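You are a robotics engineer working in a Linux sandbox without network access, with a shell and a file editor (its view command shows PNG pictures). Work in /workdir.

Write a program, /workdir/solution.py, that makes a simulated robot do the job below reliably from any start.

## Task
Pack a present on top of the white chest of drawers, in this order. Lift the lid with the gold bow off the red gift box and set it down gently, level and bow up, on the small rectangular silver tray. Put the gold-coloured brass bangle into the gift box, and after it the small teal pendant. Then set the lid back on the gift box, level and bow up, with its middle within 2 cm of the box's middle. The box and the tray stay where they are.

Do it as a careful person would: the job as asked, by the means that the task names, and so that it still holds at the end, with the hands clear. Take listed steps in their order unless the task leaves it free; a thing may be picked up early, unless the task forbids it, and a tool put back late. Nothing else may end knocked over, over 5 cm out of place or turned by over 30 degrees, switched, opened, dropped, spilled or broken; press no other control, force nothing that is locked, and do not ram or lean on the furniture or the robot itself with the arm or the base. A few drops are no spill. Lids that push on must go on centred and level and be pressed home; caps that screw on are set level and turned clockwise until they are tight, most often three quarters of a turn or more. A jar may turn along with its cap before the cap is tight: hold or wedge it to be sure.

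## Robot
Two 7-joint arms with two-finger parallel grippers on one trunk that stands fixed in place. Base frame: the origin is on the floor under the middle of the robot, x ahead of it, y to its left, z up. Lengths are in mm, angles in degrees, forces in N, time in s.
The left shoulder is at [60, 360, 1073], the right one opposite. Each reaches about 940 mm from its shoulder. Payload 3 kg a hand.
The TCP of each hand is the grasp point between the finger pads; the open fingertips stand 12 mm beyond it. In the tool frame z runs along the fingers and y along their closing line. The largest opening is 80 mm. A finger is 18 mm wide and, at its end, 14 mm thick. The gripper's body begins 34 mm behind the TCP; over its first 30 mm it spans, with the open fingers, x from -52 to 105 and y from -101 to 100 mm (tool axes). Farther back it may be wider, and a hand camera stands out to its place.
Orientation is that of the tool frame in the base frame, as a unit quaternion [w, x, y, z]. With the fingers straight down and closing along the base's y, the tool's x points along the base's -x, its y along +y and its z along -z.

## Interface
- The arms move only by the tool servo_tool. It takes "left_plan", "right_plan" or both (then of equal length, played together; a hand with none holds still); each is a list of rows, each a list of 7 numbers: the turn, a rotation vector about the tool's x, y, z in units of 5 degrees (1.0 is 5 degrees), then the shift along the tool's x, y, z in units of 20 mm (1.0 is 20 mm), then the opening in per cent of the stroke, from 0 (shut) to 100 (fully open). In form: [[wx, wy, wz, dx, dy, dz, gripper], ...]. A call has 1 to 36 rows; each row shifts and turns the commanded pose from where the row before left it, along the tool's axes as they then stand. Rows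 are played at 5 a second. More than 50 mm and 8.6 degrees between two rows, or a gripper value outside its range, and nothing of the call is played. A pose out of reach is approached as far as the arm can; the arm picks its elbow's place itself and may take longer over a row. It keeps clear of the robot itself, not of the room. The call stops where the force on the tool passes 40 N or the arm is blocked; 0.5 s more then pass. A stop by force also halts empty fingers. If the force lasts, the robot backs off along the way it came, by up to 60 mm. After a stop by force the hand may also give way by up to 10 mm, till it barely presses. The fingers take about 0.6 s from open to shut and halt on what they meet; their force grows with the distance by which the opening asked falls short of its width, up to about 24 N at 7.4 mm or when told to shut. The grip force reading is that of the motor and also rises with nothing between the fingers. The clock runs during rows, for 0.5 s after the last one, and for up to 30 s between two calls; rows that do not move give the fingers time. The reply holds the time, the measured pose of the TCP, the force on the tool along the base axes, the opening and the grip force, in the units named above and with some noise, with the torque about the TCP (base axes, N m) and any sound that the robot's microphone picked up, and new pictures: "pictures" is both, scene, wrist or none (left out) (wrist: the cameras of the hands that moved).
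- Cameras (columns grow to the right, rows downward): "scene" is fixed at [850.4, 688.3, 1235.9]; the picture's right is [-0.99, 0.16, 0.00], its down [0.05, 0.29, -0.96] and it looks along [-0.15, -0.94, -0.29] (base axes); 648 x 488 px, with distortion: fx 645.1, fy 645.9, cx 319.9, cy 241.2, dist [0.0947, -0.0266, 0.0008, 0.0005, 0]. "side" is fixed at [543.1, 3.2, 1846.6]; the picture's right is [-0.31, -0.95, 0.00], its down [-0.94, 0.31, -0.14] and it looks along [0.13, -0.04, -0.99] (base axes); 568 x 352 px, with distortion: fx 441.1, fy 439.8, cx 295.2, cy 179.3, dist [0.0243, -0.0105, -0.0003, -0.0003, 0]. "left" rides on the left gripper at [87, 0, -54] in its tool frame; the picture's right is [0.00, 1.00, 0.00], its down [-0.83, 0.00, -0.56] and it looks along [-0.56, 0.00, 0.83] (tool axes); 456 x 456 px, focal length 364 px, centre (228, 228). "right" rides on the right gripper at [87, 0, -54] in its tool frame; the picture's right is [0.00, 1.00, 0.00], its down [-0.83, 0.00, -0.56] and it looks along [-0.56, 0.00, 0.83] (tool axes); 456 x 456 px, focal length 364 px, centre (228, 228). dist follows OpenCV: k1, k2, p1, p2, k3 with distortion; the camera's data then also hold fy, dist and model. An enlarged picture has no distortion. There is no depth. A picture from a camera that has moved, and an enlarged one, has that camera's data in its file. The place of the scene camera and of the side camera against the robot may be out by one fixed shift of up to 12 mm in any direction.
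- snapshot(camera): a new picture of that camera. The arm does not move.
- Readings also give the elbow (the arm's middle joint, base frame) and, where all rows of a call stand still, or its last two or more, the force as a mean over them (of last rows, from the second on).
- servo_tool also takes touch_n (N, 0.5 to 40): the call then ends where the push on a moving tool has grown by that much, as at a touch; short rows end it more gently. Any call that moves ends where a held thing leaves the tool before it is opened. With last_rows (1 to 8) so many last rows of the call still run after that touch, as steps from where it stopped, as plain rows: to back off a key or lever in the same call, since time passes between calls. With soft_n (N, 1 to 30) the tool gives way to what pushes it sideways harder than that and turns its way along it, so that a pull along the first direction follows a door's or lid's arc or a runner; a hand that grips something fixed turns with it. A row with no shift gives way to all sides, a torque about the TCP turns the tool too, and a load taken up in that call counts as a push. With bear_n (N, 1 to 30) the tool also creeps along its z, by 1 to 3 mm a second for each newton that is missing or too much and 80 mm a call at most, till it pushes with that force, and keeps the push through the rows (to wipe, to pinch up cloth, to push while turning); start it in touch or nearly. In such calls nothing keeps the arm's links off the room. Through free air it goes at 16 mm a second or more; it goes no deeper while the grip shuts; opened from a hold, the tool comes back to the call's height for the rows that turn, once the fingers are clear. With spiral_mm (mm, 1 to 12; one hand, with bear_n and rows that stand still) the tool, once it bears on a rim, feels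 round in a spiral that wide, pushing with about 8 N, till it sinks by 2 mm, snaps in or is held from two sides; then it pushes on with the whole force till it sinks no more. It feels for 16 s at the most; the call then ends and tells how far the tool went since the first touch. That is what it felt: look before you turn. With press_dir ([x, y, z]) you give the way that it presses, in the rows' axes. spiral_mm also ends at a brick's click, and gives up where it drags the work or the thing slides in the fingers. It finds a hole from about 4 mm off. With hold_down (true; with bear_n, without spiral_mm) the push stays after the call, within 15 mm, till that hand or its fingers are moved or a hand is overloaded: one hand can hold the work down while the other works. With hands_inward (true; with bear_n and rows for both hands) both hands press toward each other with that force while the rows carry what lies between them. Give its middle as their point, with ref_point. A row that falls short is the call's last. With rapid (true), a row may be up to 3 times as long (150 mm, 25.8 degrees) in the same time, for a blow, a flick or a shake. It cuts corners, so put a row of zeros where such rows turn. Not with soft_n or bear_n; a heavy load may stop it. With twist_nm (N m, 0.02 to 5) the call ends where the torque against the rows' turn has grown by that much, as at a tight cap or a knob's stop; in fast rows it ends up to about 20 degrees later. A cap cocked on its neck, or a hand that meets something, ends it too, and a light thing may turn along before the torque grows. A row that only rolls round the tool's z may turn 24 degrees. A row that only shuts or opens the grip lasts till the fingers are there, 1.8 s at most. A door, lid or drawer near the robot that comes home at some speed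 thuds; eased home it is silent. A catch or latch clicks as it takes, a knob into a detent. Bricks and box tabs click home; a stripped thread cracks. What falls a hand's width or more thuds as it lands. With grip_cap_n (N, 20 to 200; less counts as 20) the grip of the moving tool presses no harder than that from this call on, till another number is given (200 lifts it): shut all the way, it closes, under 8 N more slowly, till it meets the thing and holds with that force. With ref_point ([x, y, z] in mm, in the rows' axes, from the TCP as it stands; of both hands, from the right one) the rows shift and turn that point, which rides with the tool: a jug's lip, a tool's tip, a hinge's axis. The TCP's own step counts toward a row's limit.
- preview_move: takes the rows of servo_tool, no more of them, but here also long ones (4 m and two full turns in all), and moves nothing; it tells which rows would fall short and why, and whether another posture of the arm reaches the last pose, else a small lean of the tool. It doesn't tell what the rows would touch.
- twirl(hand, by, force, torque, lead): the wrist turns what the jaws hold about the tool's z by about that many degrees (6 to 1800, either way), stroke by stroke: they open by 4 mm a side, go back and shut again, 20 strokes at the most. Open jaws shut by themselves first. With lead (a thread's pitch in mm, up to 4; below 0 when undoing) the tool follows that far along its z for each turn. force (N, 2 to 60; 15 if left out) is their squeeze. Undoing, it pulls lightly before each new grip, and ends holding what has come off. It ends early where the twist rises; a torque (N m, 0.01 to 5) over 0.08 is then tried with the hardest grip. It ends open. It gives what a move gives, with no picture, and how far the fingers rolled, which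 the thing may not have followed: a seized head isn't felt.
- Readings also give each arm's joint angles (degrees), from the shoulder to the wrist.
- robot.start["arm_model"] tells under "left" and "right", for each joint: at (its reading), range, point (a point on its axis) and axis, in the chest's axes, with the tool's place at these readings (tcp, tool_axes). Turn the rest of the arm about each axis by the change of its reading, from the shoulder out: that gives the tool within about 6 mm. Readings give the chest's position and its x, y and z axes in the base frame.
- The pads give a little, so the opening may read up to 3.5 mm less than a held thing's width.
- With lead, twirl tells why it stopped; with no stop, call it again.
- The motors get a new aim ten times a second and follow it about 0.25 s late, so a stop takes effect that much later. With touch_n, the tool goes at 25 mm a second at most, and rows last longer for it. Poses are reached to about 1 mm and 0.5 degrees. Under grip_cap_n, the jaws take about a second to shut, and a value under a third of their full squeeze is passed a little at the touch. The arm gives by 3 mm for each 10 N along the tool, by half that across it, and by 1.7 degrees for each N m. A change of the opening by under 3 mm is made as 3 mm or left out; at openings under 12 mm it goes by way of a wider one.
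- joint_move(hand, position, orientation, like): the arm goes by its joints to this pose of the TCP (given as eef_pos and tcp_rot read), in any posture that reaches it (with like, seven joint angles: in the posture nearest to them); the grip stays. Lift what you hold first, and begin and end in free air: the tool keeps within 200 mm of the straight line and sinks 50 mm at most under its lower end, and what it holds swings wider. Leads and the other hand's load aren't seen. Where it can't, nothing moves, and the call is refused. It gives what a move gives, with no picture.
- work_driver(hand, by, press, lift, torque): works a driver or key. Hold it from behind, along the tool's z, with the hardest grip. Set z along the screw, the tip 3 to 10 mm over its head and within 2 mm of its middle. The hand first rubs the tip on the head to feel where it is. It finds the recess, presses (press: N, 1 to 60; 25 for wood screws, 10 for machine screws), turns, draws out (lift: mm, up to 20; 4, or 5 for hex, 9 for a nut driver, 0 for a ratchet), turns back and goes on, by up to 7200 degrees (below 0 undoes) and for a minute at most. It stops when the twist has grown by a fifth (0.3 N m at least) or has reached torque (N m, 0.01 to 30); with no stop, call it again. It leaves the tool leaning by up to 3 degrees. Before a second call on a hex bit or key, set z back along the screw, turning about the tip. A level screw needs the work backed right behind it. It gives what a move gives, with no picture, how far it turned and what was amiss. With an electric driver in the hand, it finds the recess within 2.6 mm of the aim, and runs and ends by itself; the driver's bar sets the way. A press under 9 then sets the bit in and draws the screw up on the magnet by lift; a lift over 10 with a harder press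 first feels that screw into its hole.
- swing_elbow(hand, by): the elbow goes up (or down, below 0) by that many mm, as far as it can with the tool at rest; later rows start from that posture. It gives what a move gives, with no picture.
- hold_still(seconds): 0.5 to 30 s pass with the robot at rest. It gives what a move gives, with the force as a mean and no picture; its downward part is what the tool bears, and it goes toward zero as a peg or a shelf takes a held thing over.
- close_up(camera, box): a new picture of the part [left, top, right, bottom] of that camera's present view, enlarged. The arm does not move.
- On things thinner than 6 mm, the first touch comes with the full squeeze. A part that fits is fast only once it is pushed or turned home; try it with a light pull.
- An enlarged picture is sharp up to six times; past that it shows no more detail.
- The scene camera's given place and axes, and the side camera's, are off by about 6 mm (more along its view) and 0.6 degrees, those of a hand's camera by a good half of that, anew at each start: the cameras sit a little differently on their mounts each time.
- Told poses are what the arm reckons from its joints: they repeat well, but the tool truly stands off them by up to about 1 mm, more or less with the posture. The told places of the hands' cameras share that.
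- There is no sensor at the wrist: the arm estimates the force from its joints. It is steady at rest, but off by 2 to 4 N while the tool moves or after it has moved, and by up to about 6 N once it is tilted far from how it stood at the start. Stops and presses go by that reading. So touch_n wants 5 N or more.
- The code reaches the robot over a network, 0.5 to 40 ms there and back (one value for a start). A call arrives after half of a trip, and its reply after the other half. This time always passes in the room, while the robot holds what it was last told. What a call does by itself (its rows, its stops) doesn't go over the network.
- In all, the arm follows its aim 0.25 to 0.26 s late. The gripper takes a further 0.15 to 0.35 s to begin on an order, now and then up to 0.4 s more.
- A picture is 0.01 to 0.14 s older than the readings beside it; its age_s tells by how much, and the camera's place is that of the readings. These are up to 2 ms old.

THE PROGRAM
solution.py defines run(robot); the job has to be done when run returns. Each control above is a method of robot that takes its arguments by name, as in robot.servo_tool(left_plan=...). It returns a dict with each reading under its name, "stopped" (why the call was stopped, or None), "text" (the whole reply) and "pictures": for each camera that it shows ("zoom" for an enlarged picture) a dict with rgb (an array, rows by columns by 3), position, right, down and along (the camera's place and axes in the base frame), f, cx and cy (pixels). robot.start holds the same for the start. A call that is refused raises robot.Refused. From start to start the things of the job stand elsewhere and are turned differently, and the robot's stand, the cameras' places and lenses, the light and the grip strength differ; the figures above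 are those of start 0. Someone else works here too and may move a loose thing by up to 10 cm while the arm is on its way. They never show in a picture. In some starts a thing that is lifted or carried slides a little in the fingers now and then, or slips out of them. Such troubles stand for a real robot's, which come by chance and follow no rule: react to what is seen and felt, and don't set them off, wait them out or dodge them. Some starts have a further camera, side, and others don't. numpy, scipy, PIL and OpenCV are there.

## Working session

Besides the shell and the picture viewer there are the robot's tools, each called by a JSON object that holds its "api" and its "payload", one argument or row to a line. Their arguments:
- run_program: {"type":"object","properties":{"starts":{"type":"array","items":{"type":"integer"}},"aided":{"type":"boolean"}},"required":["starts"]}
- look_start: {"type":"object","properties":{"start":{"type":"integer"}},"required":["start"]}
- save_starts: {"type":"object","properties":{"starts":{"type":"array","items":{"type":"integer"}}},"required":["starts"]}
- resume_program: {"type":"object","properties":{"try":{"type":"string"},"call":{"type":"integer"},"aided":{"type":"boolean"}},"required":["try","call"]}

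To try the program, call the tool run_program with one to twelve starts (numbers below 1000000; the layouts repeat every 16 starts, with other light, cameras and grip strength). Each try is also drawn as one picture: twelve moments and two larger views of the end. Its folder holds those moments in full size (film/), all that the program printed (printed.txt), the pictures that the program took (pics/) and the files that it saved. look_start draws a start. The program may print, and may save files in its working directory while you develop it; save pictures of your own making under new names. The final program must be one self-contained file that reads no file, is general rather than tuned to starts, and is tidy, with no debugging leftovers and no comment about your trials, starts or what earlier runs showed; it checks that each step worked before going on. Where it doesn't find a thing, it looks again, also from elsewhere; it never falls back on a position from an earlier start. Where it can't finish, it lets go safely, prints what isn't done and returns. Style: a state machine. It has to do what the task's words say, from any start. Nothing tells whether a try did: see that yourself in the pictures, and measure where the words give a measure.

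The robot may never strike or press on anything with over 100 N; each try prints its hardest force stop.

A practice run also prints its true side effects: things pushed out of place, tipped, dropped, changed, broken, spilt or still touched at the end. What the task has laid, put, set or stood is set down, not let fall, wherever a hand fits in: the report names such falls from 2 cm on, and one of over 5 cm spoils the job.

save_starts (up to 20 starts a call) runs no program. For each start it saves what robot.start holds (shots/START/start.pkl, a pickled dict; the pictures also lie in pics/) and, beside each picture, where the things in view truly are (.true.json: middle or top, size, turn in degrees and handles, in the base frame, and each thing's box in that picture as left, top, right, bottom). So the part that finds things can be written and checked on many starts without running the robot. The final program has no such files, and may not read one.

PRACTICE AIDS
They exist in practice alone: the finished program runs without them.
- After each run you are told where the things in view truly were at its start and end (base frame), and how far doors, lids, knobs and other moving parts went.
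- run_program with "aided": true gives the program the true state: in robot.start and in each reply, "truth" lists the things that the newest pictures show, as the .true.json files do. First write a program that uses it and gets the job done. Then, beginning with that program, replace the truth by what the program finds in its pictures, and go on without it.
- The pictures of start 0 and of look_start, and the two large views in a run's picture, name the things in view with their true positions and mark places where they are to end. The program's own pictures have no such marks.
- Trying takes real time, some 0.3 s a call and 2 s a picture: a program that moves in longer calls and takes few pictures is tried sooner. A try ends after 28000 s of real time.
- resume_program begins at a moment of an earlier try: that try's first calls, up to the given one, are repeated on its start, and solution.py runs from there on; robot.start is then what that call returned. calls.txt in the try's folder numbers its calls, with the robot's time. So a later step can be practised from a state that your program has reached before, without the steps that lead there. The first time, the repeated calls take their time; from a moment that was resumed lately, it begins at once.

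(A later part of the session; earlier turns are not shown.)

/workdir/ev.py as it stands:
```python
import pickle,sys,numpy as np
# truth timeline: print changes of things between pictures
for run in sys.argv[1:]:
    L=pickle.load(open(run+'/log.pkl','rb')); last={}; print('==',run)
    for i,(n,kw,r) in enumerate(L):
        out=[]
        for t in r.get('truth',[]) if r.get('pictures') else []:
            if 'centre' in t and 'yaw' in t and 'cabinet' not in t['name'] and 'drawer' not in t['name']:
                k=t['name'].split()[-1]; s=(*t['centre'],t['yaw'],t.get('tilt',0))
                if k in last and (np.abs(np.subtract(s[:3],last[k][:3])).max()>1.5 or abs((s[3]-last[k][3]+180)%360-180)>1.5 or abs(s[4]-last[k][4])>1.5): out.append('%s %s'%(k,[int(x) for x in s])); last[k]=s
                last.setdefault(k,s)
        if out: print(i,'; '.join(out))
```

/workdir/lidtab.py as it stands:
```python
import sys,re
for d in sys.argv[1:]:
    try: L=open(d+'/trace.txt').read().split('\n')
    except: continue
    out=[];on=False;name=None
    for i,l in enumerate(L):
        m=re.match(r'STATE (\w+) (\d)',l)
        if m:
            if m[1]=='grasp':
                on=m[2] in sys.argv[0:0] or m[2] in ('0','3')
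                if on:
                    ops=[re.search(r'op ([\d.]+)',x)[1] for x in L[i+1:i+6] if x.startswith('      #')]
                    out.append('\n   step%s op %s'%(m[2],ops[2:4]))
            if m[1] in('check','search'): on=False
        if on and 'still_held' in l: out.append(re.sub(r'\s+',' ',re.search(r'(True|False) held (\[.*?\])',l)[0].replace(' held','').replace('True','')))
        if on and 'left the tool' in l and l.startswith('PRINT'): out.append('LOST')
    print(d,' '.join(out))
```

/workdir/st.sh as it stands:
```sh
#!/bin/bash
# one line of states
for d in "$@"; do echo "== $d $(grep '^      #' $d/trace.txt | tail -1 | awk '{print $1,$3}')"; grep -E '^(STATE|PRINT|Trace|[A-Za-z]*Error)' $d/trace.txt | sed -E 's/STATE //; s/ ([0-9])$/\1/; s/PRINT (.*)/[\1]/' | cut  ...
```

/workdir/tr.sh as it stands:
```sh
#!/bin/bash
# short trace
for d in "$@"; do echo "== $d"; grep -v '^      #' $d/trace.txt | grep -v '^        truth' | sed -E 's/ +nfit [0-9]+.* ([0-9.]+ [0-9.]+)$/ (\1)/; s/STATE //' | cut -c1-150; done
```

{"api": "run_program", "payload": {
  "starts": [31,22,32,34,36,37,40,41,42,43,45],
  "aided": true
}}

```text
start 31: the program ran to its end; ended at 234 s after 149 calls; force stops 0; side effects: none; picture: runs/013_start31/film.png
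truly, at the start (base frame, mm): box lid middle [848.0, -75.0, 892.0], turned 180.0 degrees; silver tray top [644.0, 58.0, 864.0], turned 56.0 degrees; brass bangle middle [954.0, -328.0, 868.0], turned 112.0 degrees; gift box middle [848.0, -75.0, 876.0], turned 180.0 degrees; teal resin pendant middle [631.0, -100.0, 863.0], turned 10.0 degrees; rubber stamp middle [719.0, -300.0, 899.0], turned -90.0 degrees; ink pad middle [769.0, -420.0, 868.0], turned -90.0 degrees; kitchen scale tare button middle [634.0, 225.0, 879.0], slid to -0.0 (shut 0.0, open 2.0); pencil middle [933.0, -424.0, 949.0], turned -29.0 degrees; kitchen scale middle [720.0, 280.0, 869.0], turned -90.0 degrees; silver display tray middle [644.0, 58.0, 864.0], turned 56.0 degrees; bottom right small parts cabinet drawer middle [965.0, -196.0, 1160.0], slid to 0.0 (shut 0.0, open 125.0); pen middle [936.0, -455.0, 935.0], turned 29.0 degrees; middle right small parts cabinet drawer middle [965.0, -196.0, 1257.0], slid to 0.0 (shut 0.0, open 125.0); marker pen middle [962.0, -423.0, 931.0], turned 17.0 degrees; pen middle [959.0, -468.0, 935.0], turned 91.0 degrees
truly, at the end (base frame, mm): box lid middle [849.0, -75.0, 892.0], turned -175.0 degrees; silver tray top [644.0, 58.0, 864.0], turned 56.0 degrees; brass bangle middle [851.0, -75.0, 872.0], turned 102.0 degrees; gift box middle [849.0, -75.0, 876.0], turned -175.0 degrees; teal resin pendant middle [845.0, -74.0, 867.0], turned 66.0 degrees; rubber stamp middle [719.0, -300.0, 899.0], turned -90.0 degrees; ink pad middle [769.0, -420.0, 868.0], turned -90.0 degrees; kitchen scale tare button middle [634.0, 225.0, 879.0], slid to -0.0 (shut 0.0, open 2.0); kitchen scale middle [720.0, 280.0, 869.0], turned -90.0 degrees; pencil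 middle [933.0, -424.0, 949.0], turned -29.0 degrees; pen middle [936.0, -455.0, 935.0], turned 29.0 degrees
truly, parts that move: kitchen scale tare button slides from 0 (shut) to 2 (open) mm: -0 at the start, -0 to -0 on the way, -0 at the end; bottom right small parts cabinet drawer slides from 0 (shut) to 125 (open) mm: 0 at the start, 0 to 0 on the way, 0 at the end; middle right small parts cabinet drawer slides from 0 (shut) to 125 (open) mm: 0 at the start, 0 to 0 on the way, 0 at the end; bottom third small parts cabinet drawer slides from 0 (shut) to 125 (open) mm: 0 at the start, 0 to 0 on the way, 0 at the end; top right small parts cabinet drawer slides from 0 (shut) to 125 (open) mm: 0 at the start, 0 to 0 on the way, 0 at the end; middle third small parts cabinet drawer slides from 0 (shut) to 125 (open) mm: 0 at the start, 0 to 0 on the way, 0 at the end; middle left small parts cabinet drawer slides from 0 (shut) to 125 (open) mm: 0 at the start, 0 to 0 on the way, 0 at the end; bottom left small parts cabinet drawer slides from 0 (shut) to 125 (open) mm: 0 at the start, 0 to 0 on the way, 0 at the end
The present is packed.

start 22: the program ran to its end; ended at 119 s after 74 calls; force stops 0; side effects: none; picture: runs/013_start22/film.png
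truly, at the start (base frame, mm): box lid middle [807.0, -25.0, 892.0], turned 180.0 degrees; silver tray top [889.0, 117.0, 864.0], turned 101.0 degrees; brass bangle middle [937.0, -270.0, 868.0], turned -102.0 degrees; gift box middle [807.0, -25.0, 876.0], turned 180.0 degrees; teal resin pendant middle [630.0, 21.0, 863.0], turned 42.0 degrees; rubber stamp middle [679.0, -250.0, 899.0], turned -90.0 degrees; ink pad middle [729.0, -370.0, 868.0], turned -90.0 degrees; kitchen scale tare button middle [584.0, 275.0, 879.0], slid to -0.0 (shut 0.0, open 2.0); bottom right small parts cabinet drawer middle [915.0, -145.0, 1160.0], slid to 0.0 (shut 0.0, open 125.0); middle left small parts cabinet drawer middle [915.0, 146.0, 1257.0], slid to 0.0 (shut 0.0, open 125.0); bottom left small parts cabinet drawer middle [915.0, 146.0, 1160.0], slid to 0.0 (shut 0.0, open 125.0); middle right small parts cabinet drawer middle [915.0, -145.0, 1257.0], slid to 0.0 (shut 0.0, open 125.0); middle second small parts cabinet drawer middle [915.0, 49.0, 1257.0], slid to 0.0 (shut 0.0, open 125.0); kitchen scale middle [670.0, 330.0, 869.0], turned -90.0 degrees; top left small parts cabinet drawer middle [915.0, 146.0, 1354.0], slid to 0.0 (shut 0.0, open 125.0); bottom second small parts cabinet drawer middle [915.0, 49.0, 1160.0], slid to 0.0 (shut 0.0, open 125.0)
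truly, at the end (base frame, mm): box lid middle [807.0, -25.0, 892.0], turned 180.0 degrees; silver tray top [889.0, 117.0, 864.0], turned 101.0 degrees; brass bangle middle [937.0, -270.0, 868.0], turned -102.0 degrees; gift box middle [807.0, -25.0, 876.0], turned 180.0 degrees; teal resin pendant middle [630.0, 21.0, 863.0], turned 42.0 degrees; kitchen scale middle [670.0, 330.0, 869.0], turned -90.0 degrees; kitchen scale tare button middle [584.0, 275.0, 879.0], slid to -0.0 (shut 0.0, open 2.0); ink pad middle [729.0, -370.0, 868.0], turned -90.0 degrees; rubber stamp middle [679.0, -250.0, 899.0], turned -90.0 degrees; pencil middle [883.0, -374.0, 949.0], turned -29.0 degrees; pen middle [886.0, -405.0, 935.0], turned 29.0 degrees; pen middle [909.0, -418.0, 935.0], turned 91.0 degrees; marker pen middle [913.0, -373.0, 931.0], turned 17.0 degrees; pencil middle [938.0, -405.0, 949.0], turned 150.0 degrees; pen pot middle [911.0, -390.0, 909.0], turned -90.0 degrees; pen middle [935.0, -376.0, 935.0], turned -152.0 degrees
truly, parts that move: kitchen scale tare button slides from 0 (shut) to 2 (open) mm: -0 at the start, -0 to -0 on the way, -0 at the end; bottom right small parts cabinet drawer slides from 0 (shut) to 125 (open) mm: 0 at the start, 0 to 0 on the way, 0 at the end; middle left small parts cabinet drawer slides from 0 (shut) to 125 (open) mm: 0 at the start, 0 to 0 on the way, 0 at the end; bottom left small parts cabinet drawer slides from 0 (shut) to 125 (open) mm: 0 at the start, 0 to 0 on the way, 0 at the end; middle right small parts cabinet drawer slides from 0 (shut) to 125 (open) mm: 0 at the start, 0 to 0 on the way, 0 at the end; middle second small parts cabinet drawer slides from 0 (shut) to 125 (open) mm: 0 at the start, 0 to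 0 on the way, 0 at the end; top left small parts cabinet drawer slides from 0 (shut) to 125 (open) mm: 0 at the start, 0 to 0 on the way, 0 at the end; bottom second small parts cabinet drawer slides from 0 (shut) to 125 (open) mm: 0 at the start, 0 to 0 on the way, 0 at the end
No clear way to take the lid
No clear way to take the lid
Not done: the lid onto the tray; the bangle into the box; the pendant into the box; the lid onto the box

start 32: the program ran to its end; ended at 220 s after 138 calls; force stops 0; side effects: none; picture: runs/013_start32/film.png
truly, at the start (base frame, mm): box lid middle [832.0, -75.0, 892.0], turned -180.0 degrees; silver tray top [903.0, 53.0, 864.0], turned -2.0 degrees; brass bangle middle [630.0, -103.0, 868.0], turned 165.0 degrees; gift box middle [832.0, -75.0, 876.0], turned -180.0 degrees; teal resin pendant middle [905.0, -279.0, 863.0], turned 108.0 degrees; kitchen scale tare button middle [634.0, 225.0, 879.0], slid to -0.0 (shut 0.0, open 2.0); rubber stamp middle [704.0, -300.0, 899.0], turned -90.0 degrees; ink pad middle [754.0, -420.0, 868.0], turned -90.0 degrees; kitchen scale middle [720.0, 280.0, 869.0], turned -90.0 degrees
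truly, at the end (base frame, mm): box lid middle [832.0, -78.0, 892.0], turned 180.0 degrees; silver tray top [903.0, 53.0, 864.0], turned -3.0 degrees; brass bangle middle [832.0, -75.0, 872.0], turned 165.0 degrees; gift box middle [833.0, -78.0, 876.0], turned 180.0 degrees; teal resin pendant middle [826.0, -77.0, 867.0], turned 118.0 degrees; rubber stamp middle [704.0, -300.0, 899.0], turned -90.0 degrees; ink pad middle [754.0, -420.0, 868.0], turned -90.0 degrees; kitchen scale tare button middle [634.0, 225.0, 879.0], slid to -0.0 (shut 0.0, open 2.0); kitchen scale middle [720.0, 280.0, 869.0], turned -90.0 degrees; pencil middle [933.0, -424.0, 949.0], turned -29.0 degrees; pen middle [936.0, -455.0, 935.0], turned 29.0 degrees
truly, parts that move: kitchen scale tare button slides from 0 (shut) to 2 (open) mm: -0 at the start, -0 to -0 on the way, -0 at the end; bottom left small parts cabinet drawer slides from 0 (shut) to 125 (open) mm: 0 at the start, 0 to 0 on the way, 0 at the end; middle left small parts cabinet drawer slides from 0 (shut) to 125 (open) mm: 0 at the start, 0 to 0 on the way, 0 at the end; bottom right small parts cabinet drawer slides from 0 (shut) to 125 (open) mm: 0 at the start, 0 to 0 on the way, 0 at the end; middle right small parts cabinet drawer slides from 0 (shut) to 125 (open) mm: 0 at the start, 0 to 0 on the way, 0 at the end; bottom third small parts cabinet drawer slides from 0 (shut) to 125 (open) mm: 0 at the start, 0 to 0 on the way, 0 at the end; middle third small parts cabinet drawer slides from 0 (shut) to 125 (open) mm: 0 at the start, 0 to 0 on the way, 0 at the end; middle second small parts cabinet drawer slides from 0 (shut) to 125 (open) mm: 0 at the start, 0 to 0 on the way, 0 at the end
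The present is packed.

start 34: the program ran to its end; ended at 204 s after 134 calls; force stops 0; side effects: none; picture: runs/013_start34/film.png
truly, at the start (base frame, mm): box lid middle [836.0, -25.0, 892.0], turned -180.0 degrees; silver tray top [683.0, 119.0, 864.0], turned -23.0 degrees; brass bangle middle [811.0, -250.0, 868.0], turned 14.0 degrees; gift box middle [836.0, -25.0, 876.0], turned -180.0 degrees; teal resin pendant middle [653.0, -174.0, 863.0], turned -12.0 degrees; kitchen scale tare button middle [584.0, 275.0, 879.0], slid to -0.0 (shut 0.0, open 2.0); kitchen scale middle [670.0, 330.0, 869.0], turned -90.0 degrees; silver display tray middle [683.0, 119.0, 864.0], turned -23.0 degrees; bottom left small parts cabinet drawer middle [915.0, 146.0, 1160.0], slid to 0.0 (shut 0.0, open 125.0); rubber stamp middle [707.0, -250.0, 899.0], turned -90.0 degrees; middle left small parts cabinet drawer middle [915.0, 146.0, 1257.0], slid to 0.0 (shut 0.0, open 125.0); bottom second small parts cabinet drawer middle [915.0, 49.0, 1160.0], slid to 0.0 (shut 0.0, open 125.0); ink pad middle [757.0, -370.0, 868.0], turned -90.0 degrees; middle second small parts cabinet drawer middle [915.0, 49.0, 1257.0], slid to 0.0 (shut 0.0, open 125.0); order card middle [920.0, 250.0, 860.0], turned -180.0 degrees; bottom right small parts cabinet drawer middle [915.0, -145.0, 1160.0], slid to 0.0 (shut 0.0, open 125.0)
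truly, at the end (base frame, mm): box lid middle [836.0, -27.0, 892.0], turned -180.0 degrees; silver tray top [683.0, 119.0, 864.0], turned -23.0 degrees; brass bangle middle [834.0, -25.0, 872.0], turned 58.0 degrees; gift box middle [836.0, -27.0, 876.0], turned -180.0 degrees; teal resin pendant middle [830.0, -24.0, 867.0], turned 53.0 degrees; kitchen scale middle [670.0, 330.0, 869.0], turned -90.0 degrees; kitchen scale tare button middle [584.0, 275.0, 879.0], slid to -0.0 (shut 0.0, open 2.0); ink pad middle [757.0, -370.0, 868.0], turned -90.0 degrees; rubber stamp middle [707.0, -250.0, 899.0], turned -90.0 degrees; pencil middle [883.0, -374.0, 949.0], turned -29.0 degrees; pen middle [886.0, -405.0, 935.0], turned 29.0 degrees; pen middle [909.0, -418.0, 935.0], turned 91.0 degrees; marker pen middle [913.0, -373.0, 931.0], turned 17.0 degrees; pencil middle [938.0, -405.0, 949.0], turned 150.0 degrees; pen pot middle [911.0, -390.0, 909.0], turned -90.0 degrees; pen middle [935.0, -376.0, 935.0], turned -152.0 degrees
truly, parts that move: kitchen scale tare button slides from 0 (shut) to 2 (open) mm: -0 at the start, -0 to -0 on the way, -0 at the end; bottom left small parts cabinet drawer slides from 0 (shut) to 125 (open) mm: 0 at the start, 0 to 0 on the way, 0 at the end; middle left small parts cabinet drawer slides from 0 (shut) to 125 (open) mm: 0 at the start, 0 to 0 on the way, 0 at the end; bottom second small parts cabinet drawer slides from 0 (shut) to 125 (open) mm: 0 at the start, 0 to 0 on the way, 0 at the end; middle second small parts cabinet drawer slides from 0 (shut) to 125 (open) mm: 0 at the start, 0 to 0 on the way, 0 at the end; bottom right small parts cabinet drawer slides from 0 (shut) to 125 (open) mm: 0 at the start, 0 to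 0 on the way, 0 at the end; middle right small parts cabinet drawer slides from 0 (shut) to 125 (open) mm: 0 at the start, 0 to 0 on the way, 0 at the end; top right small parts cabinet drawer slides from 0 (shut) to 125 (open) mm: 0 at the start, 0 to 0 on the way, 0 at the end
The present is packed.

start 36: the program ran to its end; ended at 205 s after 135 calls; force stops 0; side effects: none; picture: runs/013_start36/film.png
truly, at the start (base frame, mm): box lid middle [799.0, 13.0, 892.0], turned -180.0 degrees; silver tray top [669.0, 15.0, 864.0], turned 172.0 degrees; brass bangle middle [770.0, -165.0, 868.0], turned 148.0 degrees; gift box middle [799.0, 13.0, 876.0], turned -180.0 degrees; teal resin pendant middle [687.0, 123.0, 863.0], turned 6.0 degrees; kitchen scale tare button middle [634.0, 275.0, 879.0], slid to -0.0 (shut 0.0, open 2.0); rubber stamp middle [670.0, -212.0, 899.0], turned -90.0 degrees; kitchen scale middle [720.0, 330.0, 869.0], turned -90.0 degrees; ink pad middle [720.0, -332.0, 868.0], turned -90.0 degrees; silver display tray middle [669.0, 15.0, 864.0], turned 172.0 degrees; bottom left small parts cabinet drawer middle [965.0, 146.0, 1160.0], slid to 0.0 (shut 0.0, open 125.0)
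truly, at the end (base frame, mm): box lid middle [798.0, 11.0, 892.0], turned -175.0 degrees; silver tray top [669.0, 15.0, 864.0], turned 172.0 degrees; brass bangle middle [795.0, 9.0, 872.0], turned 147.0 degrees; gift box middle [798.0, 11.0, 876.0], turned -175.0 degrees; teal resin pendant middle [794.0, 14.0, 867.0], turned 3.0 degrees; kitchen scale tare button middle [634.0, 275.0, 879.0], slid to -0.0 (shut 0.0, open 2.0); ink pad middle [720.0, -332.0, 868.0], turned -90.0 degrees; kitchen scale middle [720.0, 330.0, 869.0], turned -90.0 degrees; rubber stamp middle [670.0, -212.0, 899.0], turned -90.0 degrees; pencil middle [933.0, -374.0, 949.0], turned -29.0 degrees; pen middle [936.0, -405.0, 935.0], turned 29.0 degrees
truly, parts that move: kitchen scale tare button slides from 0 (shut) to 2 (open) mm: -0 at the start, -0 to -0 on the way, -0 at the end; bottom left small parts cabinet drawer slides from 0 (shut) to 125 (open) mm: 0 at the start, 0 to 0 on the way, 0 at the end; middle left small parts cabinet drawer slides from 0 (shut) to 125 (open) mm: 0 at the start, 0 to 0 on the way, 0 at the end; bottom right small parts cabinet drawer slides from 0 (shut) to 125 (open) mm: 0 at the start, 0 to 0 on the way, 0 at the end; middle right small parts cabinet drawer slides from 0 (shut) to 125 (open) mm: 0 at the start, 0 to 0 on the way, 0 at the end; middle second small parts cabinet drawer slides from 0 (shut) to 125 (open) mm: 0 at the start, 0 to 0 on the way, 0 at the end; bottom second small parts cabinet drawer slides from 0 (shut) to 125 (open) mm: 0 at the start, 0 to 0 on the way, 0 at the end; top second small parts cabinet drawer slides from 0 (shut) to 125 (open) mm: 0 at the start, 0 to 0 on the way, 0 at the end
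The present is packed.

start 37: the program ran to its end; ended at 220 s after 143 calls; force stops 0; side effects: none; picture: runs/013_start37/film.png
truly, at the start (base frame, mm): box lid middle [849.0, 10.0, 892.0], turned -180.0 degrees; silver tray top [704.0, 122.0, 864.0], turned 171.0 degrees; brass bangle middle [653.0, -27.0, 868.0], turned -62.0 degrees; gift box middle [849.0, 10.0, 876.0], turned 180.0 degrees; teal resin pendant middle [733.0, -119.0, 863.0], turned -165.0 degrees; rubber stamp middle [720.0, -215.0, 899.0], turned -90.0 degrees; ink pad middle [770.0, -335.0, 868.0], turned -90.0 degrees; kitchen scale tare button middle [684.0, 275.0, 879.0], slid to -0.0 (shut 0.0, open 2.0); kitchen scale middle [770.0, 330.0, 869.0], turned -90.0 degrees; silver display tray middle [704.0, 122.0, 864.0], turned 171.0 degrees; bottom left small parts cabinet drawer middle [1015.0, 146.0, 1160.0], slid to 0.0 (shut 0.0, open 125.0); middle left small parts cabinet drawer middle [1015.0, 146.0, 1257.0], slid to 0.0 (shut 0.0, open 125.0)
truly, at the end (base frame, mm): box lid middle [849.0, 6.0, 892.0], turned -176.0 degrees; silver tray top [704.0, 122.0, 864.0], turned 171.0 degrees; brass bangle middle [849.0, 10.0, 872.0], turned -72.0 degrees; gift box middle [849.0, 7.0, 876.0], turned -176.0 degrees; teal resin pendant middle [852.0, 9.0, 867.0], turned -91.0 degrees; kitchen scale tare button middle [684.0, 275.0, 879.0], slid to -0.0 (shut 0.0, open 2.0); ink pad middle [770.0, -335.0, 868.0], turned -90.0 degrees; kitchen scale middle [770.0, 330.0, 869.0], turned -90.0 degrees; rubber stamp middle [720.0, -215.0, 899.0], turned -90.0 degrees
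truly, parts that move: kitchen scale tare button slides from 0 (shut) to 2 (open) mm: -0 at the start, -0 to -0 on the way, -0 at the end; bottom left small parts cabinet drawer slides from 0 (shut) to 125 (open) mm: 0 at the start, 0 to 0 on the way, 0 at the end; middle left small parts cabinet drawer slides from 0 (shut) to 125 (open) mm: 0 at the start, 0 to 0 on the way, 0 at the end; middle second small parts cabinet drawer slides from 0 (shut) to 125 (open) mm: 0 at the start, 0 to 0 on the way, 0 at the end; bottom second small parts cabinet drawer slides from 0 (shut) to 125 (open) mm: 0 at the start, 0 to 0 on the way, 0 at the end; top second small parts cabinet drawer slides from 0 (shut) to 125 (open) mm: 0 at the start, 0 to 0 on the way, 0 at the end; middle third small parts cabinet drawer slides from 0 (shut) to 125 (open) mm: 0 at the start, 0 to 0 on the way, 0 at the end; bottom third small parts cabinet drawer slides from 0 (shut) to 125 (open) mm: 0 at the start, 0 to 0 on the way, 0 at the end
The present is packed.

start 40: the program ran to its end; ended at 296 s after 136 calls; force stops 0; side effects: none; picture: runs/013_start40/film.png
truly, at the start (base frame, mm): box lid middle [906.0, -75.0, 892.0], turned 180.0 degrees; silver tray top [773.0, 36.0, 864.0], turned 113.0 degrees; brass bangle middle [699.0, -156.0, 868.0], turned -146.0 degrees; gift box middle [906.0, -75.0, 876.0], turned 180.0 degrees; teal resin pendant middle [595.0, -45.0, 863.0], turned 125.0 degrees; rubber stamp middle [777.0, -300.0, 899.0], turned -90.0 degrees; kitchen scale tare button middle [634.0, 225.0, 879.0], slid to -0.0 (shut 0.0, open 2.0); bottom right small parts cabinet drawer middle [965.0, -196.0, 1160.0], slid to 0.0 (shut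 0.0, open 125.0); ink pad middle [827.0, -420.0, 868.0], turned -90.0 degrees; middle right small parts cabinet drawer middle [965.0, -196.0, 1257.0], slid to 0.0 (shut 0.0, open 125.0); bottom third small parts cabinet drawer middle [965.0, -98.0, 1160.0], slid to 0.0 (shut 0.0, open 125.0); kitchen scale middle [720.0, 280.0, 869.0], turned -90.0 degrees; pencil middle [933.0, -424.0, 949.0], turned -29.0 degrees; middle third small parts cabinet drawer middle [965.0, -98.0, 1257.0], slid to 0.0 (shut 0.0, open 125.0); top right small parts cabinet drawer middle [965.0, -196.0, 1354.0], slid to 0.0 (shut 0.0, open 125.0); silver display tray middle [773.0, 36.0, 864.0], turned 113.0 degrees
truly, at the end (base frame, mm): box lid middle [771.0, 33.0, 895.0], turned -179.0 degrees; silver tray top [773.0, 36.0, 864.0], turned 113.0 degrees; brass bangle middle [700.0, -156.0, 868.0], turned -145.0 degrees; gift box middle [992.0, -85.0, 876.0], turned -180.0 degrees; teal resin pendant middle [595.0, -45.0, 863.0], turned 125.0 degrees; kitchen scale tare button middle [634.0, 225.0, 879.0], slid to -0.0 (shut 0.0, open 2.0); kitchen scale middle [720.0, 280.0, 869.0], turned -90.0 degrees; rubber stamp middle [777.0, -300.0, 899.0], turned -90.0 degrees; ink pad middle [827.0, -420.0, 868.0], turned -90.0 degrees; pencil middle [933.0, -424.0, 949.0], turned -29.0 degrees; pen middle [936.0, -455.0, 935.0], turned 29.0 degrees
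truly, parts that move: kitchen scale tare button slides from 0 (shut) to 2 (open) mm: -0 at the start, -0 to -0 on the way, -0 at the end; bottom right small parts cabinet drawer slides from 0 (shut) to 125 (open) mm: 0 at the start, 0 to 0 on the way, 0 at the end; middle right small parts cabinet drawer slides from 0 (shut) to 125 (open) mm: 0 at the start, 0 to 0 on the way, 0 at the end; bottom third small parts cabinet drawer slides from 0 (shut) to 125 (open) mm: 0 at the start, 0 to 0 on the way, 0 at the end; middle third small parts cabinet drawer slides from 0 (shut) to 125 (open) mm: 0 at the start, 0 to 0 on the way, 0 at the end; top right small parts cabinet drawer slides from 0 (shut) to 125 (open) mm: 0 at the start, 0 to 0 on the way, 0 at the end; bottom left small parts cabinet drawer slides from 0 (shut) to 125 (open) mm: 0 at the start, 0 to 0 on the way, 0 at the end; middle left small parts cabinet drawer slides from 0 (shut) to 125 (open) mm: 0 at the start, 0 to 0 on the way, 0 at the end
solution.py:647: RuntimeWarning: divide by zero encountered in scalar divide
  q = np.clip(q + step * min(1.0, 25 / np.abs(step).max()), self.low, self.high)
No clear way to take the bangle
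No clear way to take the bangle
No clear way to take the bangle
Not done: the bangle into the box; the pendant into the box; the lid onto the box

start 41: the program ran to its end; ended at 289 s after 184 calls; force stops 0; side effects: none; picture: runs/013_start41/film.png
truly, at the start (base frame, mm): box lid middle [749.0, 31.0, 892.0], turned 180.0 degrees; silver tray top [664.0, 163.0, 864.0], turned 8.0 degrees; brass bangle middle [931.0, -103.0, 868.0], turned -39.0 degrees; gift box middle [749.0, 31.0, 876.0], turned 180.0 degrees; teal resin pendant middle [616.0, 40.0, 863.0], turned 103.0 degrees; rubber stamp middle [620.0, -194.0, 899.0], turned -90.0 degrees; ink pad middle [670.0, -314.0, 868.0], turned -90.0 degrees; kitchen scale tare button middle [584.0, 275.0, 879.0], slid to -0.0 (shut 0.0, open 2.0); kitchen scale middle [670.0, 330.0, 869.0], turned -90.0 degrees; silver display tray middle [664.0, 163.0, 864.0], turned 8.0 degrees; pencil middle [883.0, -374.0, 949.0], turned -29.0 degrees; bottom right small parts cabinet drawer middle [915.0, -146.0, 1160.0], slid to 0.0 (shut 0.0, open 125.0); pen middle [886.0, -405.0, 935.0], turned 29.0 degrees; middle right small parts cabinet drawer middle [915.0, -146.0, 1257.0], slid to 0.0 (shut 0.0, open 125.0); bottom left small parts cabinet drawer middle [915.0, 145.0, 1160.0], slid to 0.0 (shut 0.0, open 125.0); middle left small parts cabinet drawer middle [915.0, 145.0, 1257.0], slid to 0.0 (shut 0.0, open 125.0)
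truly, at the end (base frame, mm): box lid middle [749.0, 34.0, 892.0], turned -175.0 degrees; silver tray top [664.0, 163.0, 864.0], turned 8.0 degrees; brass bangle middle [752.0, 38.0, 872.0], turned -47.0 degrees; gift box middle [749.0, 34.0, 876.0], turned -175.0 degrees; teal resin pendant middle [747.0, 38.0, 867.0], turned 75.0 degrees; kitchen scale middle [670.0, 330.0, 869.0], turned -90.0 degrees; kitchen scale tare button middle [584.0, 275.0, 879.0], slid to -0.0 (shut 0.0, open 2.0); ink pad middle [670.0, -314.0, 868.0], turned -90.0 degrees; rubber stamp middle [620.0, -194.0, 899.0], turned -90.0 degrees; pencil middle [883.0, -374.0, 949.0], turned -29.0 degrees; pen middle [886.0, -405.0, 935.0], turned 29.0 degrees; pen middle [909.0, -418.0, 935.0], turned 91.0 degrees; silver display tray middle [664.0, 163.0, 864.0], turned 8.0 degrees; marker pen middle [913.0, -373.0, 931.0], turned 17.0 degrees; pencil middle [938.0, -406.0, 949.0], turned 150.0 degrees; pen pot middle [910.0, -390.0, 909.0], turned -90.0 degrees
truly, parts that move: kitchen scale tare button slides from 0 (shut) to 2 (open) mm: -0 at the start, -0 to -0 on the way, -0 at the end; bottom right small parts cabinet drawer slides from 0 (shut) to 125 (open) mm: 0 at the start, 0 to 0 on the way, 0 at the end; middle right small parts cabinet drawer slides from 0 (shut) to 125 (open) mm: 0 at the start, 0 to 0 on the way, 0 at the end; bottom left small parts cabinet drawer slides from 0 (shut) to 125 (open) mm: 0 at the start, 0 to 0 on the way, 0 at the end; middle left small parts cabinet drawer slides from 0 (shut) to 125 (open) mm: 0 at the start, 0 to 0 on the way, 0 at the end; top left small parts cabinet drawer slides from 0 (shut) to 125 (open) mm: 0 at the start, 0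 to 0 on the way, 0 at the end; middle second small parts cabinet drawer slides from 0 (shut) to 125 (open) mm: 0 at the start, 0 to 0 on the way, 0 at the end; bottom second small parts cabinet drawer slides from 0 (shut) to 125 (open) mm: 0 at the start, 0 to 0 on the way, 0 at the end
Setback: the bangle stopped short of its seat
Setback: no clear way
The present is packed.

start 42: the program ran to its end; ended at 211 s after 134 calls; force stops 0; side effects: none; picture: runs/013_start42/film.png
truly, at the start (base frame, mm): box lid middle [868.0, -75.0, 892.0], turned 180.0 degrees; silver tray top [798.0, 132.0, 864.0], turned 179.0 degrees; brass bangle middle [634.0, -285.0, 868.0], turned 151.0 degrees; gift box middle [868.0, -75.0, 876.0], turned 180.0 degrees; teal resin pendant middle [694.0, 39.0, 863.0], turned 146.0 degrees; rubber stamp middle [739.0, -300.0, 899.0], turned -90.0 degrees; kitchen scale tare button middle [634.0, 225.0, 879.0], slid to -0.0 (shut 0.0, open 2.0); ink pad middle [789.0, -420.0, 868.0], turned -90.0 degrees; kitchen scale middle [720.0, 280.0, 869.0], turned -90.0 degrees; silver display tray middle [798.0, 132.0, 864.0], turned 179.0 degrees; bottom right small parts cabinet drawer middle [965.0, -196.0, 1160.0], slid to 0.0 (shut 0.0, open 125.0); pencil middle [933.0, -424.0, 949.0], turned -29.0 degrees; middle right small parts cabinet drawer middle [965.0, -196.0, 1257.0], slid to 0.0 (shut 0.0, open 125.0); bottom third small parts cabinet drawer middle [965.0, -99.0, 1160.0], slid to 0.0 (shut 0.0, open 125.0); pen middle [936.0, -455.0, 935.0], turned 29.0 degrees; bottom left small parts cabinet drawer middle [965.0, 95.0, 1160.0], slid to 0.0 (shut 0.0, open 125.0)
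truly, at the end (base frame, mm): box lid middle [867.0, -76.0, 892.0], turned -180.0 degrees; silver tray top [798.0, 132.0, 864.0], turned 179.0 degrees; brass bangle middle [869.0, -75.0, 872.0], turned 157.0 degrees; gift box middle [867.0, -76.0, 876.0], turned -180.0 degrees; teal resin pendant middle [864.0, -78.0, 867.0], turned 130.0 degrees; rubber stamp middle [739.0, -300.0, 899.0], turned -90.0 degrees; ink pad middle [789.0, -420.0, 868.0], turned -90.0 degrees; kitchen scale tare button middle [634.0, 225.0, 879.0], slid to -0.0 (shut 0.0, open 2.0); kitchen scale middle [720.0, 280.0, 869.0], turned -90.0 degrees; pencil middle [933.0, -424.0, 949.0], turned -29.0 degrees; pen middle [936.0, -455.0, 935.0], turned 29.0 degrees
truly, parts that move: kitchen scale tare button slides from 0 (shut) to 2 (open) mm: -0 at the start, -0 to -0 on the way, -0 at the end; bottom right small parts cabinet drawer slides from 0 (shut) to 125 (open) mm: 0 at the start, 0 to 0 on the way, 0 at the end; middle right small parts cabinet drawer slides from 0 (shut) to 125 (open) mm: 0 at the start, 0 to 0 on the way, 0 at the end; bottom third small parts cabinet drawer slides from 0 (shut) to 125 (open) mm: 0 at the start, 0 to 0 on the way, 0 at the end; bottom left small parts cabinet drawer slides from 0 (shut) to 125 (open) mm: 0 at the start, 0 to 0 on the way, 0 at the end; middle third small parts cabinet drawer slides from 0 (shut) to 125 (open) mm: 0 at the start, 0 to 0 on the way, 0 at the end; top right small parts cabinet drawer slides from 0 (shut) to 125 (open) mm: 0 at the start, 0 to 0 on the way, 0 at the end; middle left small parts cabinet drawer slides from 0 (shut) to 125 (open) mm: 0 at the start, 0 to 0 on the way, 0 at the end
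The present is packed.

start 43: the program ran to its end; ended at 256 s after 167 calls; force stops 0; side effects: none; picture: runs/013_start43/film.png
truly, at the start (base frame, mm): box lid middle [799.0, -23.0, 892.0], turned 180.0 degrees; silver tray top [873.0, 98.0, 864.0], turned -171.0 degrees; brass bangle middle [890.0, -223.0, 868.0], turned 72.0 degrees; gift box middle [799.0, -23.0, 876.0], turned 180.0 degrees; teal resin pendant middle [662.0, 37.0, 863.0], turned 101.0 degrees; kitchen scale tare button middle [634.0, 225.0, 879.0], slid to -0.0 (shut 0.0, open 2.0); kitchen scale middle [720.0, 280.0, 869.0], turned -90.0 degrees; rubber stamp middle [670.0, -248.0, 899.0], turned -90.0 degrees; ink pad middle [720.0, -368.0, 868.0], turned -90.0 degrees; middle right small parts cabinet drawer middle [965.0, -196.0, 1257.0], slid to 0.0 (shut 0.0, open 125.0); bottom right small parts cabinet drawer middle [965.0, -196.0, 1160.0], slid to 0.0 (shut 0.0, open 125.0); bottom left small parts cabinet drawer middle [965.0, 95.0, 1160.0], slid to 0.0 (shut 0.0, open 125.0); silver display tray middle [873.0, 98.0, 864.0], turned -171.0 degrees; middle third small parts cabinet drawer middle [965.0, -99.0, 1257.0], slid to 0.0 (shut 0.0, open 125.0); bottom third small parts cabinet drawer middle [965.0, -99.0, 1160.0], slid to 0.0 (shut 0.0, open 125.0); middle left small parts cabinet drawer middle [965.0, 95.0, 1257.0], slid to 0.0 (shut 0.0, open 125.0)
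truly, at the end (base frame, mm): box lid middle [799.0, -24.0, 892.0], turned -176.0 degrees; silver tray top [873.0, 98.0, 864.0], turned -171.0 degrees; brass bangle middle [802.0, -24.0, 872.0], turned 87.0 degrees; gift box middle [799.0, -24.0, 876.0], turned -176.0 degrees; teal resin pendant middle [797.0, -24.0, 867.0], turned 96.0 degrees; ink pad middle [720.0, -368.0, 868.0], turned -90.0 degrees; rubber stamp middle [670.0, -248.0, 899.0], turned -90.0 degrees; kitchen scale tare button middle [634.0, 225.0, 879.0], slid to -0.0 (shut 0.0, open 2.0); kitchen scale middle [720.0, 280.0, 869.0], turned -90.0 degrees; pencil middle [933.0, -424.0, 949.0], turned -29.0 degrees; pen middle [936.0, -455.0, 935.0], turned 29.0 degrees
truly, parts that move: kitchen scale tare button slides from 0 (shut) to 2 (open) mm: -0 at the start, -0 to -0 on the way, -0 at the end; middle right small parts cabinet drawer slides from 0 (shut) to 125 (open) mm: 0 at the start, 0 to 0 on the way, 0 at the end; bottom right small parts cabinet drawer slides from 0 (shut) to 125 (open) mm: 0 at the start, 0 to 0 on the way, 0 at the end; bottom left small parts cabinet drawer slides from 0 (shut) to 125 (open) mm: 0 at the start, 0 to 0 on the way, 0 at the end; middle third small parts cabinet drawer slides from 0 (shut) to 125 (open) mm: 0 at the start, 0 to 0 on the way, 0 at the end; bottom third small parts cabinet drawer slides from 0 (shut) to 125 (open) mm: 0 at the start, 0 to 0 on the way, 0 at the end; middle left small parts cabinet drawer slides from 0 (shut) to 125 (open) mm: 0 at the start, 0 to 0 on the way, 0 at the end; top left small parts cabinet drawer slides from 0 (shut) to 125 (open) mm: 0 at the start, 0 to 0 on the way, 0 at the end
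Setback: stopped in row 6 (left hand): the held thing left the tool; the commanded pose is now the measured one
Lost the lid
solution.py:647: RuntimeWarning: divide by zero encountered in scalar divide
  q = np.clip(q + step * min(1.0, 25 / np.abs(step).max()), self.low, self.high)
The present is packed.

start 45: the program ran to its end; ended at 200 s after 137 calls; force stops 0; side effects: none; picture: runs/013_start45/film.png
truly, at the start (base frame, mm): box lid middle [792.0, -25.0, 892.0], turned 180.0 degrees; silver tray top [674.0, 54.0, 864.0], turned 82.0 degrees; brass bangle middle [752.0, -139.0, 868.0], turned 161.0 degrees; gift box middle [792.0, -25.0, 876.0], turned 180.0 degrees; teal resin pendant middle [615.0, -93.0, 863.0], turned 138.0 degrees; rubber stamp middle [663.0, -250.0, 899.0], turned -90.0 degrees; kitchen scale tare button middle [584.0, 275.0, 879.0], slid to -0.0 (shut 0.0, open 2.0); ink pad middle [713.0, -370.0, 868.0], turned -90.0 degrees; kitchen scale middle [670.0, 330.0, 869.0], turned -90.0 degrees; bottom left small parts cabinet drawer middle [915.0, 145.0, 1160.0], slid to 0.0 (shut 0.0, open 125.0); bottom right small parts cabinet drawer middle [915.0, -146.0, 1160.0], slid to 0.0 (shut 0.0, open 125.0); copper jump ring middle [871.0, -40.0, 1230.0], turned 180.0 degrees; middle right small parts cabinet drawer middle [915.0, -146.0, 1257.0], slid to 0.0 (shut 0.0, open 125.0); pencil middle [883.0, -374.0, 949.0], turned -29.0 degrees; bottom second small parts cabinet drawer middle [915.0, 48.0, 1160.0], slid to 0.0 (shut 0.0, open 125.0); bottom third small parts cabinet drawer middle [915.0, -49.0, 1160.0], slid to 0.0 (shut 0.0, open 125.0)
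truly, at the end (base frame, mm): box lid middle [792.0, -24.0, 892.0], turned -173.0 degrees; silver tray top [674.0, 54.0, 864.0], turned 82.0 degrees; brass bangle middle [791.0, -25.0, 872.0], turned 154.0 degrees; gift box middle [791.0, -24.0, 876.0], turned -173.0 degrees; teal resin pendant middle [788.0, -27.0, 867.0], turned 120.0 degrees; ink pad middle [713.0, -370.0, 868.0], turned -90.0 degrees; kitchen scale middle [670.0, 330.0, 869.0], turned -90.0 degrees; kitchen scale tare button middle [584.0, 275.0, 879.0], slid to -0.0 (shut 0.0, open 2.0); rubber stamp middle [663.0, -250.0, 899.0], turned -90.0 degrees; pencil middle [883.0, -374.0, 949.0], turned -29.0 degrees; pen middle [886.0, -405.0, 935.0], turned 29.0 degrees; pen middle [909.0, -418.0, 935.0], turned 91.0 degrees; marker pen middle [913.0, -373.0, 931.0], turned 17.0 degrees; pencil middle [938.0, -406.0, 949.0], turned 150.0 degrees; pen pot middle [910.0, -390.0, 909.0], turned -90.0 degrees; pen middle [935.0, -376.0, 935.0], turned -152.0 degrees
truly, parts that move: kitchen scale tare button slides from 0 (shut) to 2 (open) mm: -0 at the start, -0 to -0 on the way, -0 at the end; bottom left small parts cabinet drawer slides from 0 (shut) to 125 (open) mm: 0 at the start, 0 to 0 on the way, 0 at the end; bottom right small parts cabinet drawer slides from 0 (shut) to 125 (open) mm: 0 at the start, 0 to 0 on the way, 0 at the end; middle right small parts cabinet drawer slides from 0 (shut) to 125 (open) mm: 0 at the start, 0 to 0 on the way, 0 at the end; bottom second small parts cabinet drawer slides from 0 (shut) to 125 (open) mm: 0 at the start, 0 to 0 on the way, 0 at the end; bottom third small parts cabinet drawer slides from 0 (shut) to 125 (open) mm: 0 at the start, 0 to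 0 on the way, 0 at the end; top right small parts cabinet drawer slides from 0 (shut) to 125 (open) mm: 0 at the start, 0 to 0 on the way, 0 at the end; middle second small parts cabinet drawer slides from 0 (shut) to 125 (open) mm: 0 at the start, 0 to 0 on the way, 0 at the end
The present is packed.
```

```bash
cd /workdir && ./st.sh runs/013_*; python3 lidtab.py runs/013_* | cut -c1-130; ./tr.sh runs/013_start22 | head -20; ./tr.sh runs/013_start40 | head -60; python3 ev.py runs/013_start40 | grep -E 'box|lid|bangle' | cut -c1-200
```

```text
== runs/013_start22 #74 t=119
survey0 choose0 approach0 choose0 [No clear way to take the lid] survey0 choose0 approach0 choose0 [No clear way to take the lid] survey0 choose0 give_up0 [Not done: the lid onto the tray; the bangle into the box; the pendant into the box; the lid onto the box] 
== runs/013_start31 #149 t=234
survey0 OK0 choose0 approach1 draw_nearer1 OK1 OK2 OK3 choose3 finish3 [The present is packed.] 
== runs/013_start32 #138 t=220
survey0 OK0 OK1 OK2 OK3 choose3 finish3 [The present is packed.] 
== runs/013_start34 #134 t=204
survey0 OK0 OK1 OK2 OK3 choose3 finish3 [The present is packed.] 
== runs/013_start36 #135 t=206
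survey0 OK0 OK1 OK2 OK3 choose3 finish3 [The present is packed.] 
== runs/013_start37 #143 t=220
survey0 OK0 OK1 choose1 approach2 choose2 approach2 OK2 OK3 choose3 finish3 [The present is packed.] 
== runs/013_start40 #136 t=296
survey0 OK0 choose0 approach1 grasp1 carry1 put_back1 survey1 choose1 [No clear way to take the bangle] survey1 choose1 [No clear way to take the bangle] survey1 choose1 [No clear way to take the bangle] survey1 choose1 give_up1 [Not done: the bangle into the box; the pendant into the box; the lid onto the box] 
== runs/013_start41 #184 t=289
survey0 OK0 choose0 approach1 grasp1 carry1 set_down1 [Setback: the bangle stopped short of its seat] recover1 carry1 put_back1 survey1 [Setback: no clear way] recover1 search1 choose1 approach1 draw_nearer1 OK1 choose1 approach2 OK2 OK3 choose3 finish3 [The present is packed.] 
== runs/013_start42 #134 t=211
survey0 OK0 OK1 OK2 OK3 choose3 finish3 [The present is packed.] 
== runs/013_start43 #167 t=256
survey0 choose0 approach0 grasp0 carry0 [Setback: stopped in row 6 (left hand): the held thing left the tool; the commanded pose is now the measured o recover0 [Lost the lid] search0 OK0 OK1 OK2 OK3 choose3 finish3 [The present is packed.] 
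== runs/013_start45 #137 t=200
survey0 OK0 OK1 OK2 OK3 choose3 finish3 [The present is packed.] 
runs/013_start22 
runs/013_start31 
   step0 op ['15.5', '15.5']  [-14.7 0.2 48.9]  [-14.4 -0.2 48.6]  [-14.4 -0.2 48.7] 
   step3 op ['15.5', '15.5']  [-17.1 -0.5 47.5]  [-17. -0.2 47.9]  [-17.1 -0.2 47.9]
runs/013_start32 
   step0 op ['17.1', '17.1']  [-27. 0.3 42.3]  [-26.9 0.2 42.3]  [-26.8 0.3 42.3] 
   step3 op ['17.1', '17.1']  [-28.7 -0.1 39.5]  [-28.9 -0.1 39.6]  [-28.8 -0.2 39.7]
runs/013_start34 
   step0 op ['17.0', '17.0']  [-23.7 -0.3 44.8]  [-23.6 -0.5 44.9]  [-23.6 -0.4 44.9] 
   step3 op ['17.0', '17.0']  [-23.6 0.2 44.7]  [-23.7 0.2 44.6]  [-23.4 -0.2 44.8]
runs/013_start36 
   step0 op ['15.5', '15.5']  [-15.3 0.1 47.4]  [-15.2 0. 47.4]  [-15.3 0.1 47.4] 
   step3 op ['17.4', '17.4']  [-26.7 0.2 41.8]  [-26.7 0.1 41.8]  [-26.8 0.2 41.8]
runs/013_start37 
   step0 op ['15.9', '15.9']  [-21.6 -0.4 44. ]  [-21.3 -0.5 44. ]  [-21.3 -0.5 44. ] 
   step3 op ['15.1', '15.1']  [-18.1 -0.7 46.5]  [-18. -0.6 46.7]  [-18. -0.5 46.8]
runs/013_start40 
   step0 op ['16.9', '16.9']  [-27. 0.2 43.3]  [-26.7 -0. 43.5]  [-26.7 0.1 43.5]
runs/013_start41 
   step0 op ['15.3', '15.3']  [-11.6 0.1 49.9]  [-11.4 -0.2 49.5]  [-11.2 -0. 49.9] 
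   step3 op ['15.3', '15.3']  [-10.7 0.2 49.5]  [-11. 0.3 49.6]  [-11.1 0.3 49.6]
runs/013_start42 
   step0 op ['16.6', '16.6']  [-22.2 -0.5 45.4]  [-21.9 -0.6 45.5]  [-20.5 -0.3 45.7] 
   step3 op ['17.3', '17.3']  [-26.7 -0.4 42.5]  [-27. -0.3 42.5]  [-27. -0.2 42.6]
runs/013_start43 
   step0 op ['15.7', '15.7']  [-18.5 0.5 49. ] LOST False [-18.5 0.5 49. ] 
   step0 op ['17.3', '17.3']  [-21.2 2.6 47.9]  [-21.2 2.5 47.9]  [-21.3 2.7 47.7] 
   step3 op ['16.2', '16.2']  [-19. 0.2 47.4]  [-18.9 0.1 47.7]  [-18.9 0.1 47.7]
runs/013_start45 
   step0 op ['15.2', '15.2']  [-15.1 -0. 49.3]  [-14.9 -0.2 49.2]  [-14.7 -0.2 49.3] 
   step3 op ['15.2', '15.2']  [-14.9 -0.2 48.8]  [-15.2 -0.2 48.9]  [-15.2 -0.2 48.9]
== runs/013_start22
survey 0
    locate tray -> [892.0, 118.0, 860.0] yaw -84.0 tilt 0.0   nfit 0 
    locate lid -> [809.8, -24.1, 867.0] yaw -0.2 tilt 0.5 (0.66 1.00)
    locate bangle -> [939.9, -268.9, 860.0] yaw -0.0 tilt 0.0 (0.92 1.00)
    locate pendant -> [635.6, 19.2, 860.0] yaw 131.9 tilt 0.0 (0.88 1.00)
choose 0
    plan lid left score 16 lean 42 head 7
approach 0
    locate lid -> [808.5, -24.9, 866.0] yaw 0.0 tilt 0.0 (0.76 0.90)
    locate lid -> [808.8, -25.0, 866.0] yaw 89.9 tilt 0.0 (0.83 0.68)
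choose 0
    plan lid None
PRINT No clear way to take the lid
survey 0
    locate tray -> [894.0, 120.0, 860.0] yaw -80.0 tilt 0.0   nfit 0 
    locate lid -> [810.6, -24.2, 866.0] yaw -0.1 tilt 0.0 (0.90 1.00)
    locate bangle -> [940.6, -268.9, 860.0] yaw -0.0 tilt 0.0 (0.91 1.00)
    locate pendant -> [635.9, 18.6, 860.0] yaw 129.9 tilt 0.0 (0.84 1.00)
choose 0
== runs/013_start40
survey 0
    locate tray -> [772.0, 34.0, 860.0] yaw -68.0 tilt 0.0   nfit 0 
    locate lid -> [904.1, -75.1, 866.9] yaw -0.4 tilt 2.3 (0.69 1.00)
    locate bangle -> [699.0, -155.8, 860.0] yaw 0.0 tilt 0.0 (0.86 1.00)
    locate pendant -> [598.1, -42.5, 860.0] yaw -143.6 tilt 0.0 (0.79 1.00)
choose 0
    plan lid right score 22 lean 35 head 7
approach 0
    locate lid -> [906.8, -74.3, 866.0] yaw 0.1 tilt 0.0 (0.78 0.96)
    locate lid -> [907.0, -74.2, 866.0] yaw 0.1 tilt 0.0 (0.76 0.70)
grasp 0
    still_held True held [-27.    0.2  43.3] (1.00 0.45)
carry 0
    still_held True held [-26.7  -0.   43.5] (0.99 0.53)
set_down 0
    still_held True held [-26.7   0.1  43.5] (0.97 0.52)
check 0
    locate lid -> [771.9, 33.5, 869.0] yaw 1.5 tilt 0.0 (0.76 0.97)
choose 0
    plan bangle right score 18 lean 30 head 15
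approach 1
    locate bangle -> [699.8, -155.6, 860.0] yaw 0.1 tilt 0.0 (0.99 1.00)
    locate bangle -> [700.0, -155.4, 860.0] yaw 0.0 tilt 0.0 (0.93 0.73)
grasp 1
    still_held True held [-9.   0.1 19. ] (0.93 0.50)
carry 1
    still_held True held [-9.1  0.  19.1] (0.92 0.50)
    locate box -> None (0.00 0.40)
put_back 1
survey 1
    locate box -> [989.9, -84.8, 860.0] yaw 0.3 tilt 0.0 (0.18 1.00)
    locate lid -> [771.2, 32.4, 869.0] yaw 1.2 tilt 0.0 (0.83 1.00)
    locate bangle -> [699.6, -156.0, 860.0] yaw 0.4 tilt 0.0 (0.86 1.00)
    locate pendant -> [597.9, -42.6, 860.0] yaw -144.7 tilt 0.0 (0.79 1.00)
choose 1
    plan bangle None
    plan bangle None
    plan bangle None
    plan bangle None
    plan bangle None
    plan bangle None
    plan bangle None
    plan bangle None
    plan bangle None
    plan bangle None
    plan bangle None
    plan bangle None
    plan bangle None
    plan bangle None
    plan bangle None
    plan bangle None
    plan bangle None
    plan bangle None
    plan bangle None
    plan bangle None
    plan bangle None
    plan bangle None
    plan bangle None
    plan bangle None
33 lid [907, -75, 934, 179, 0]
36 lid [678, 18, 935, -178, 0]
39 lid [771, 34, 915, -178, 1]; card [970, 340, 860, -180, 0]
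47 lid [771, 33, 895, -179, 0]; card [970, 200, 860, -180, 0]
59 bangle [698, -157, 888, -146, 0]
63 bangle [826, -86, 916, -154, 0]; box [992, -85, 876, -180, 0]
75 bangle [700, -156, 868, -145, 0]; pen [936, -455, 935, 29, 83]
```

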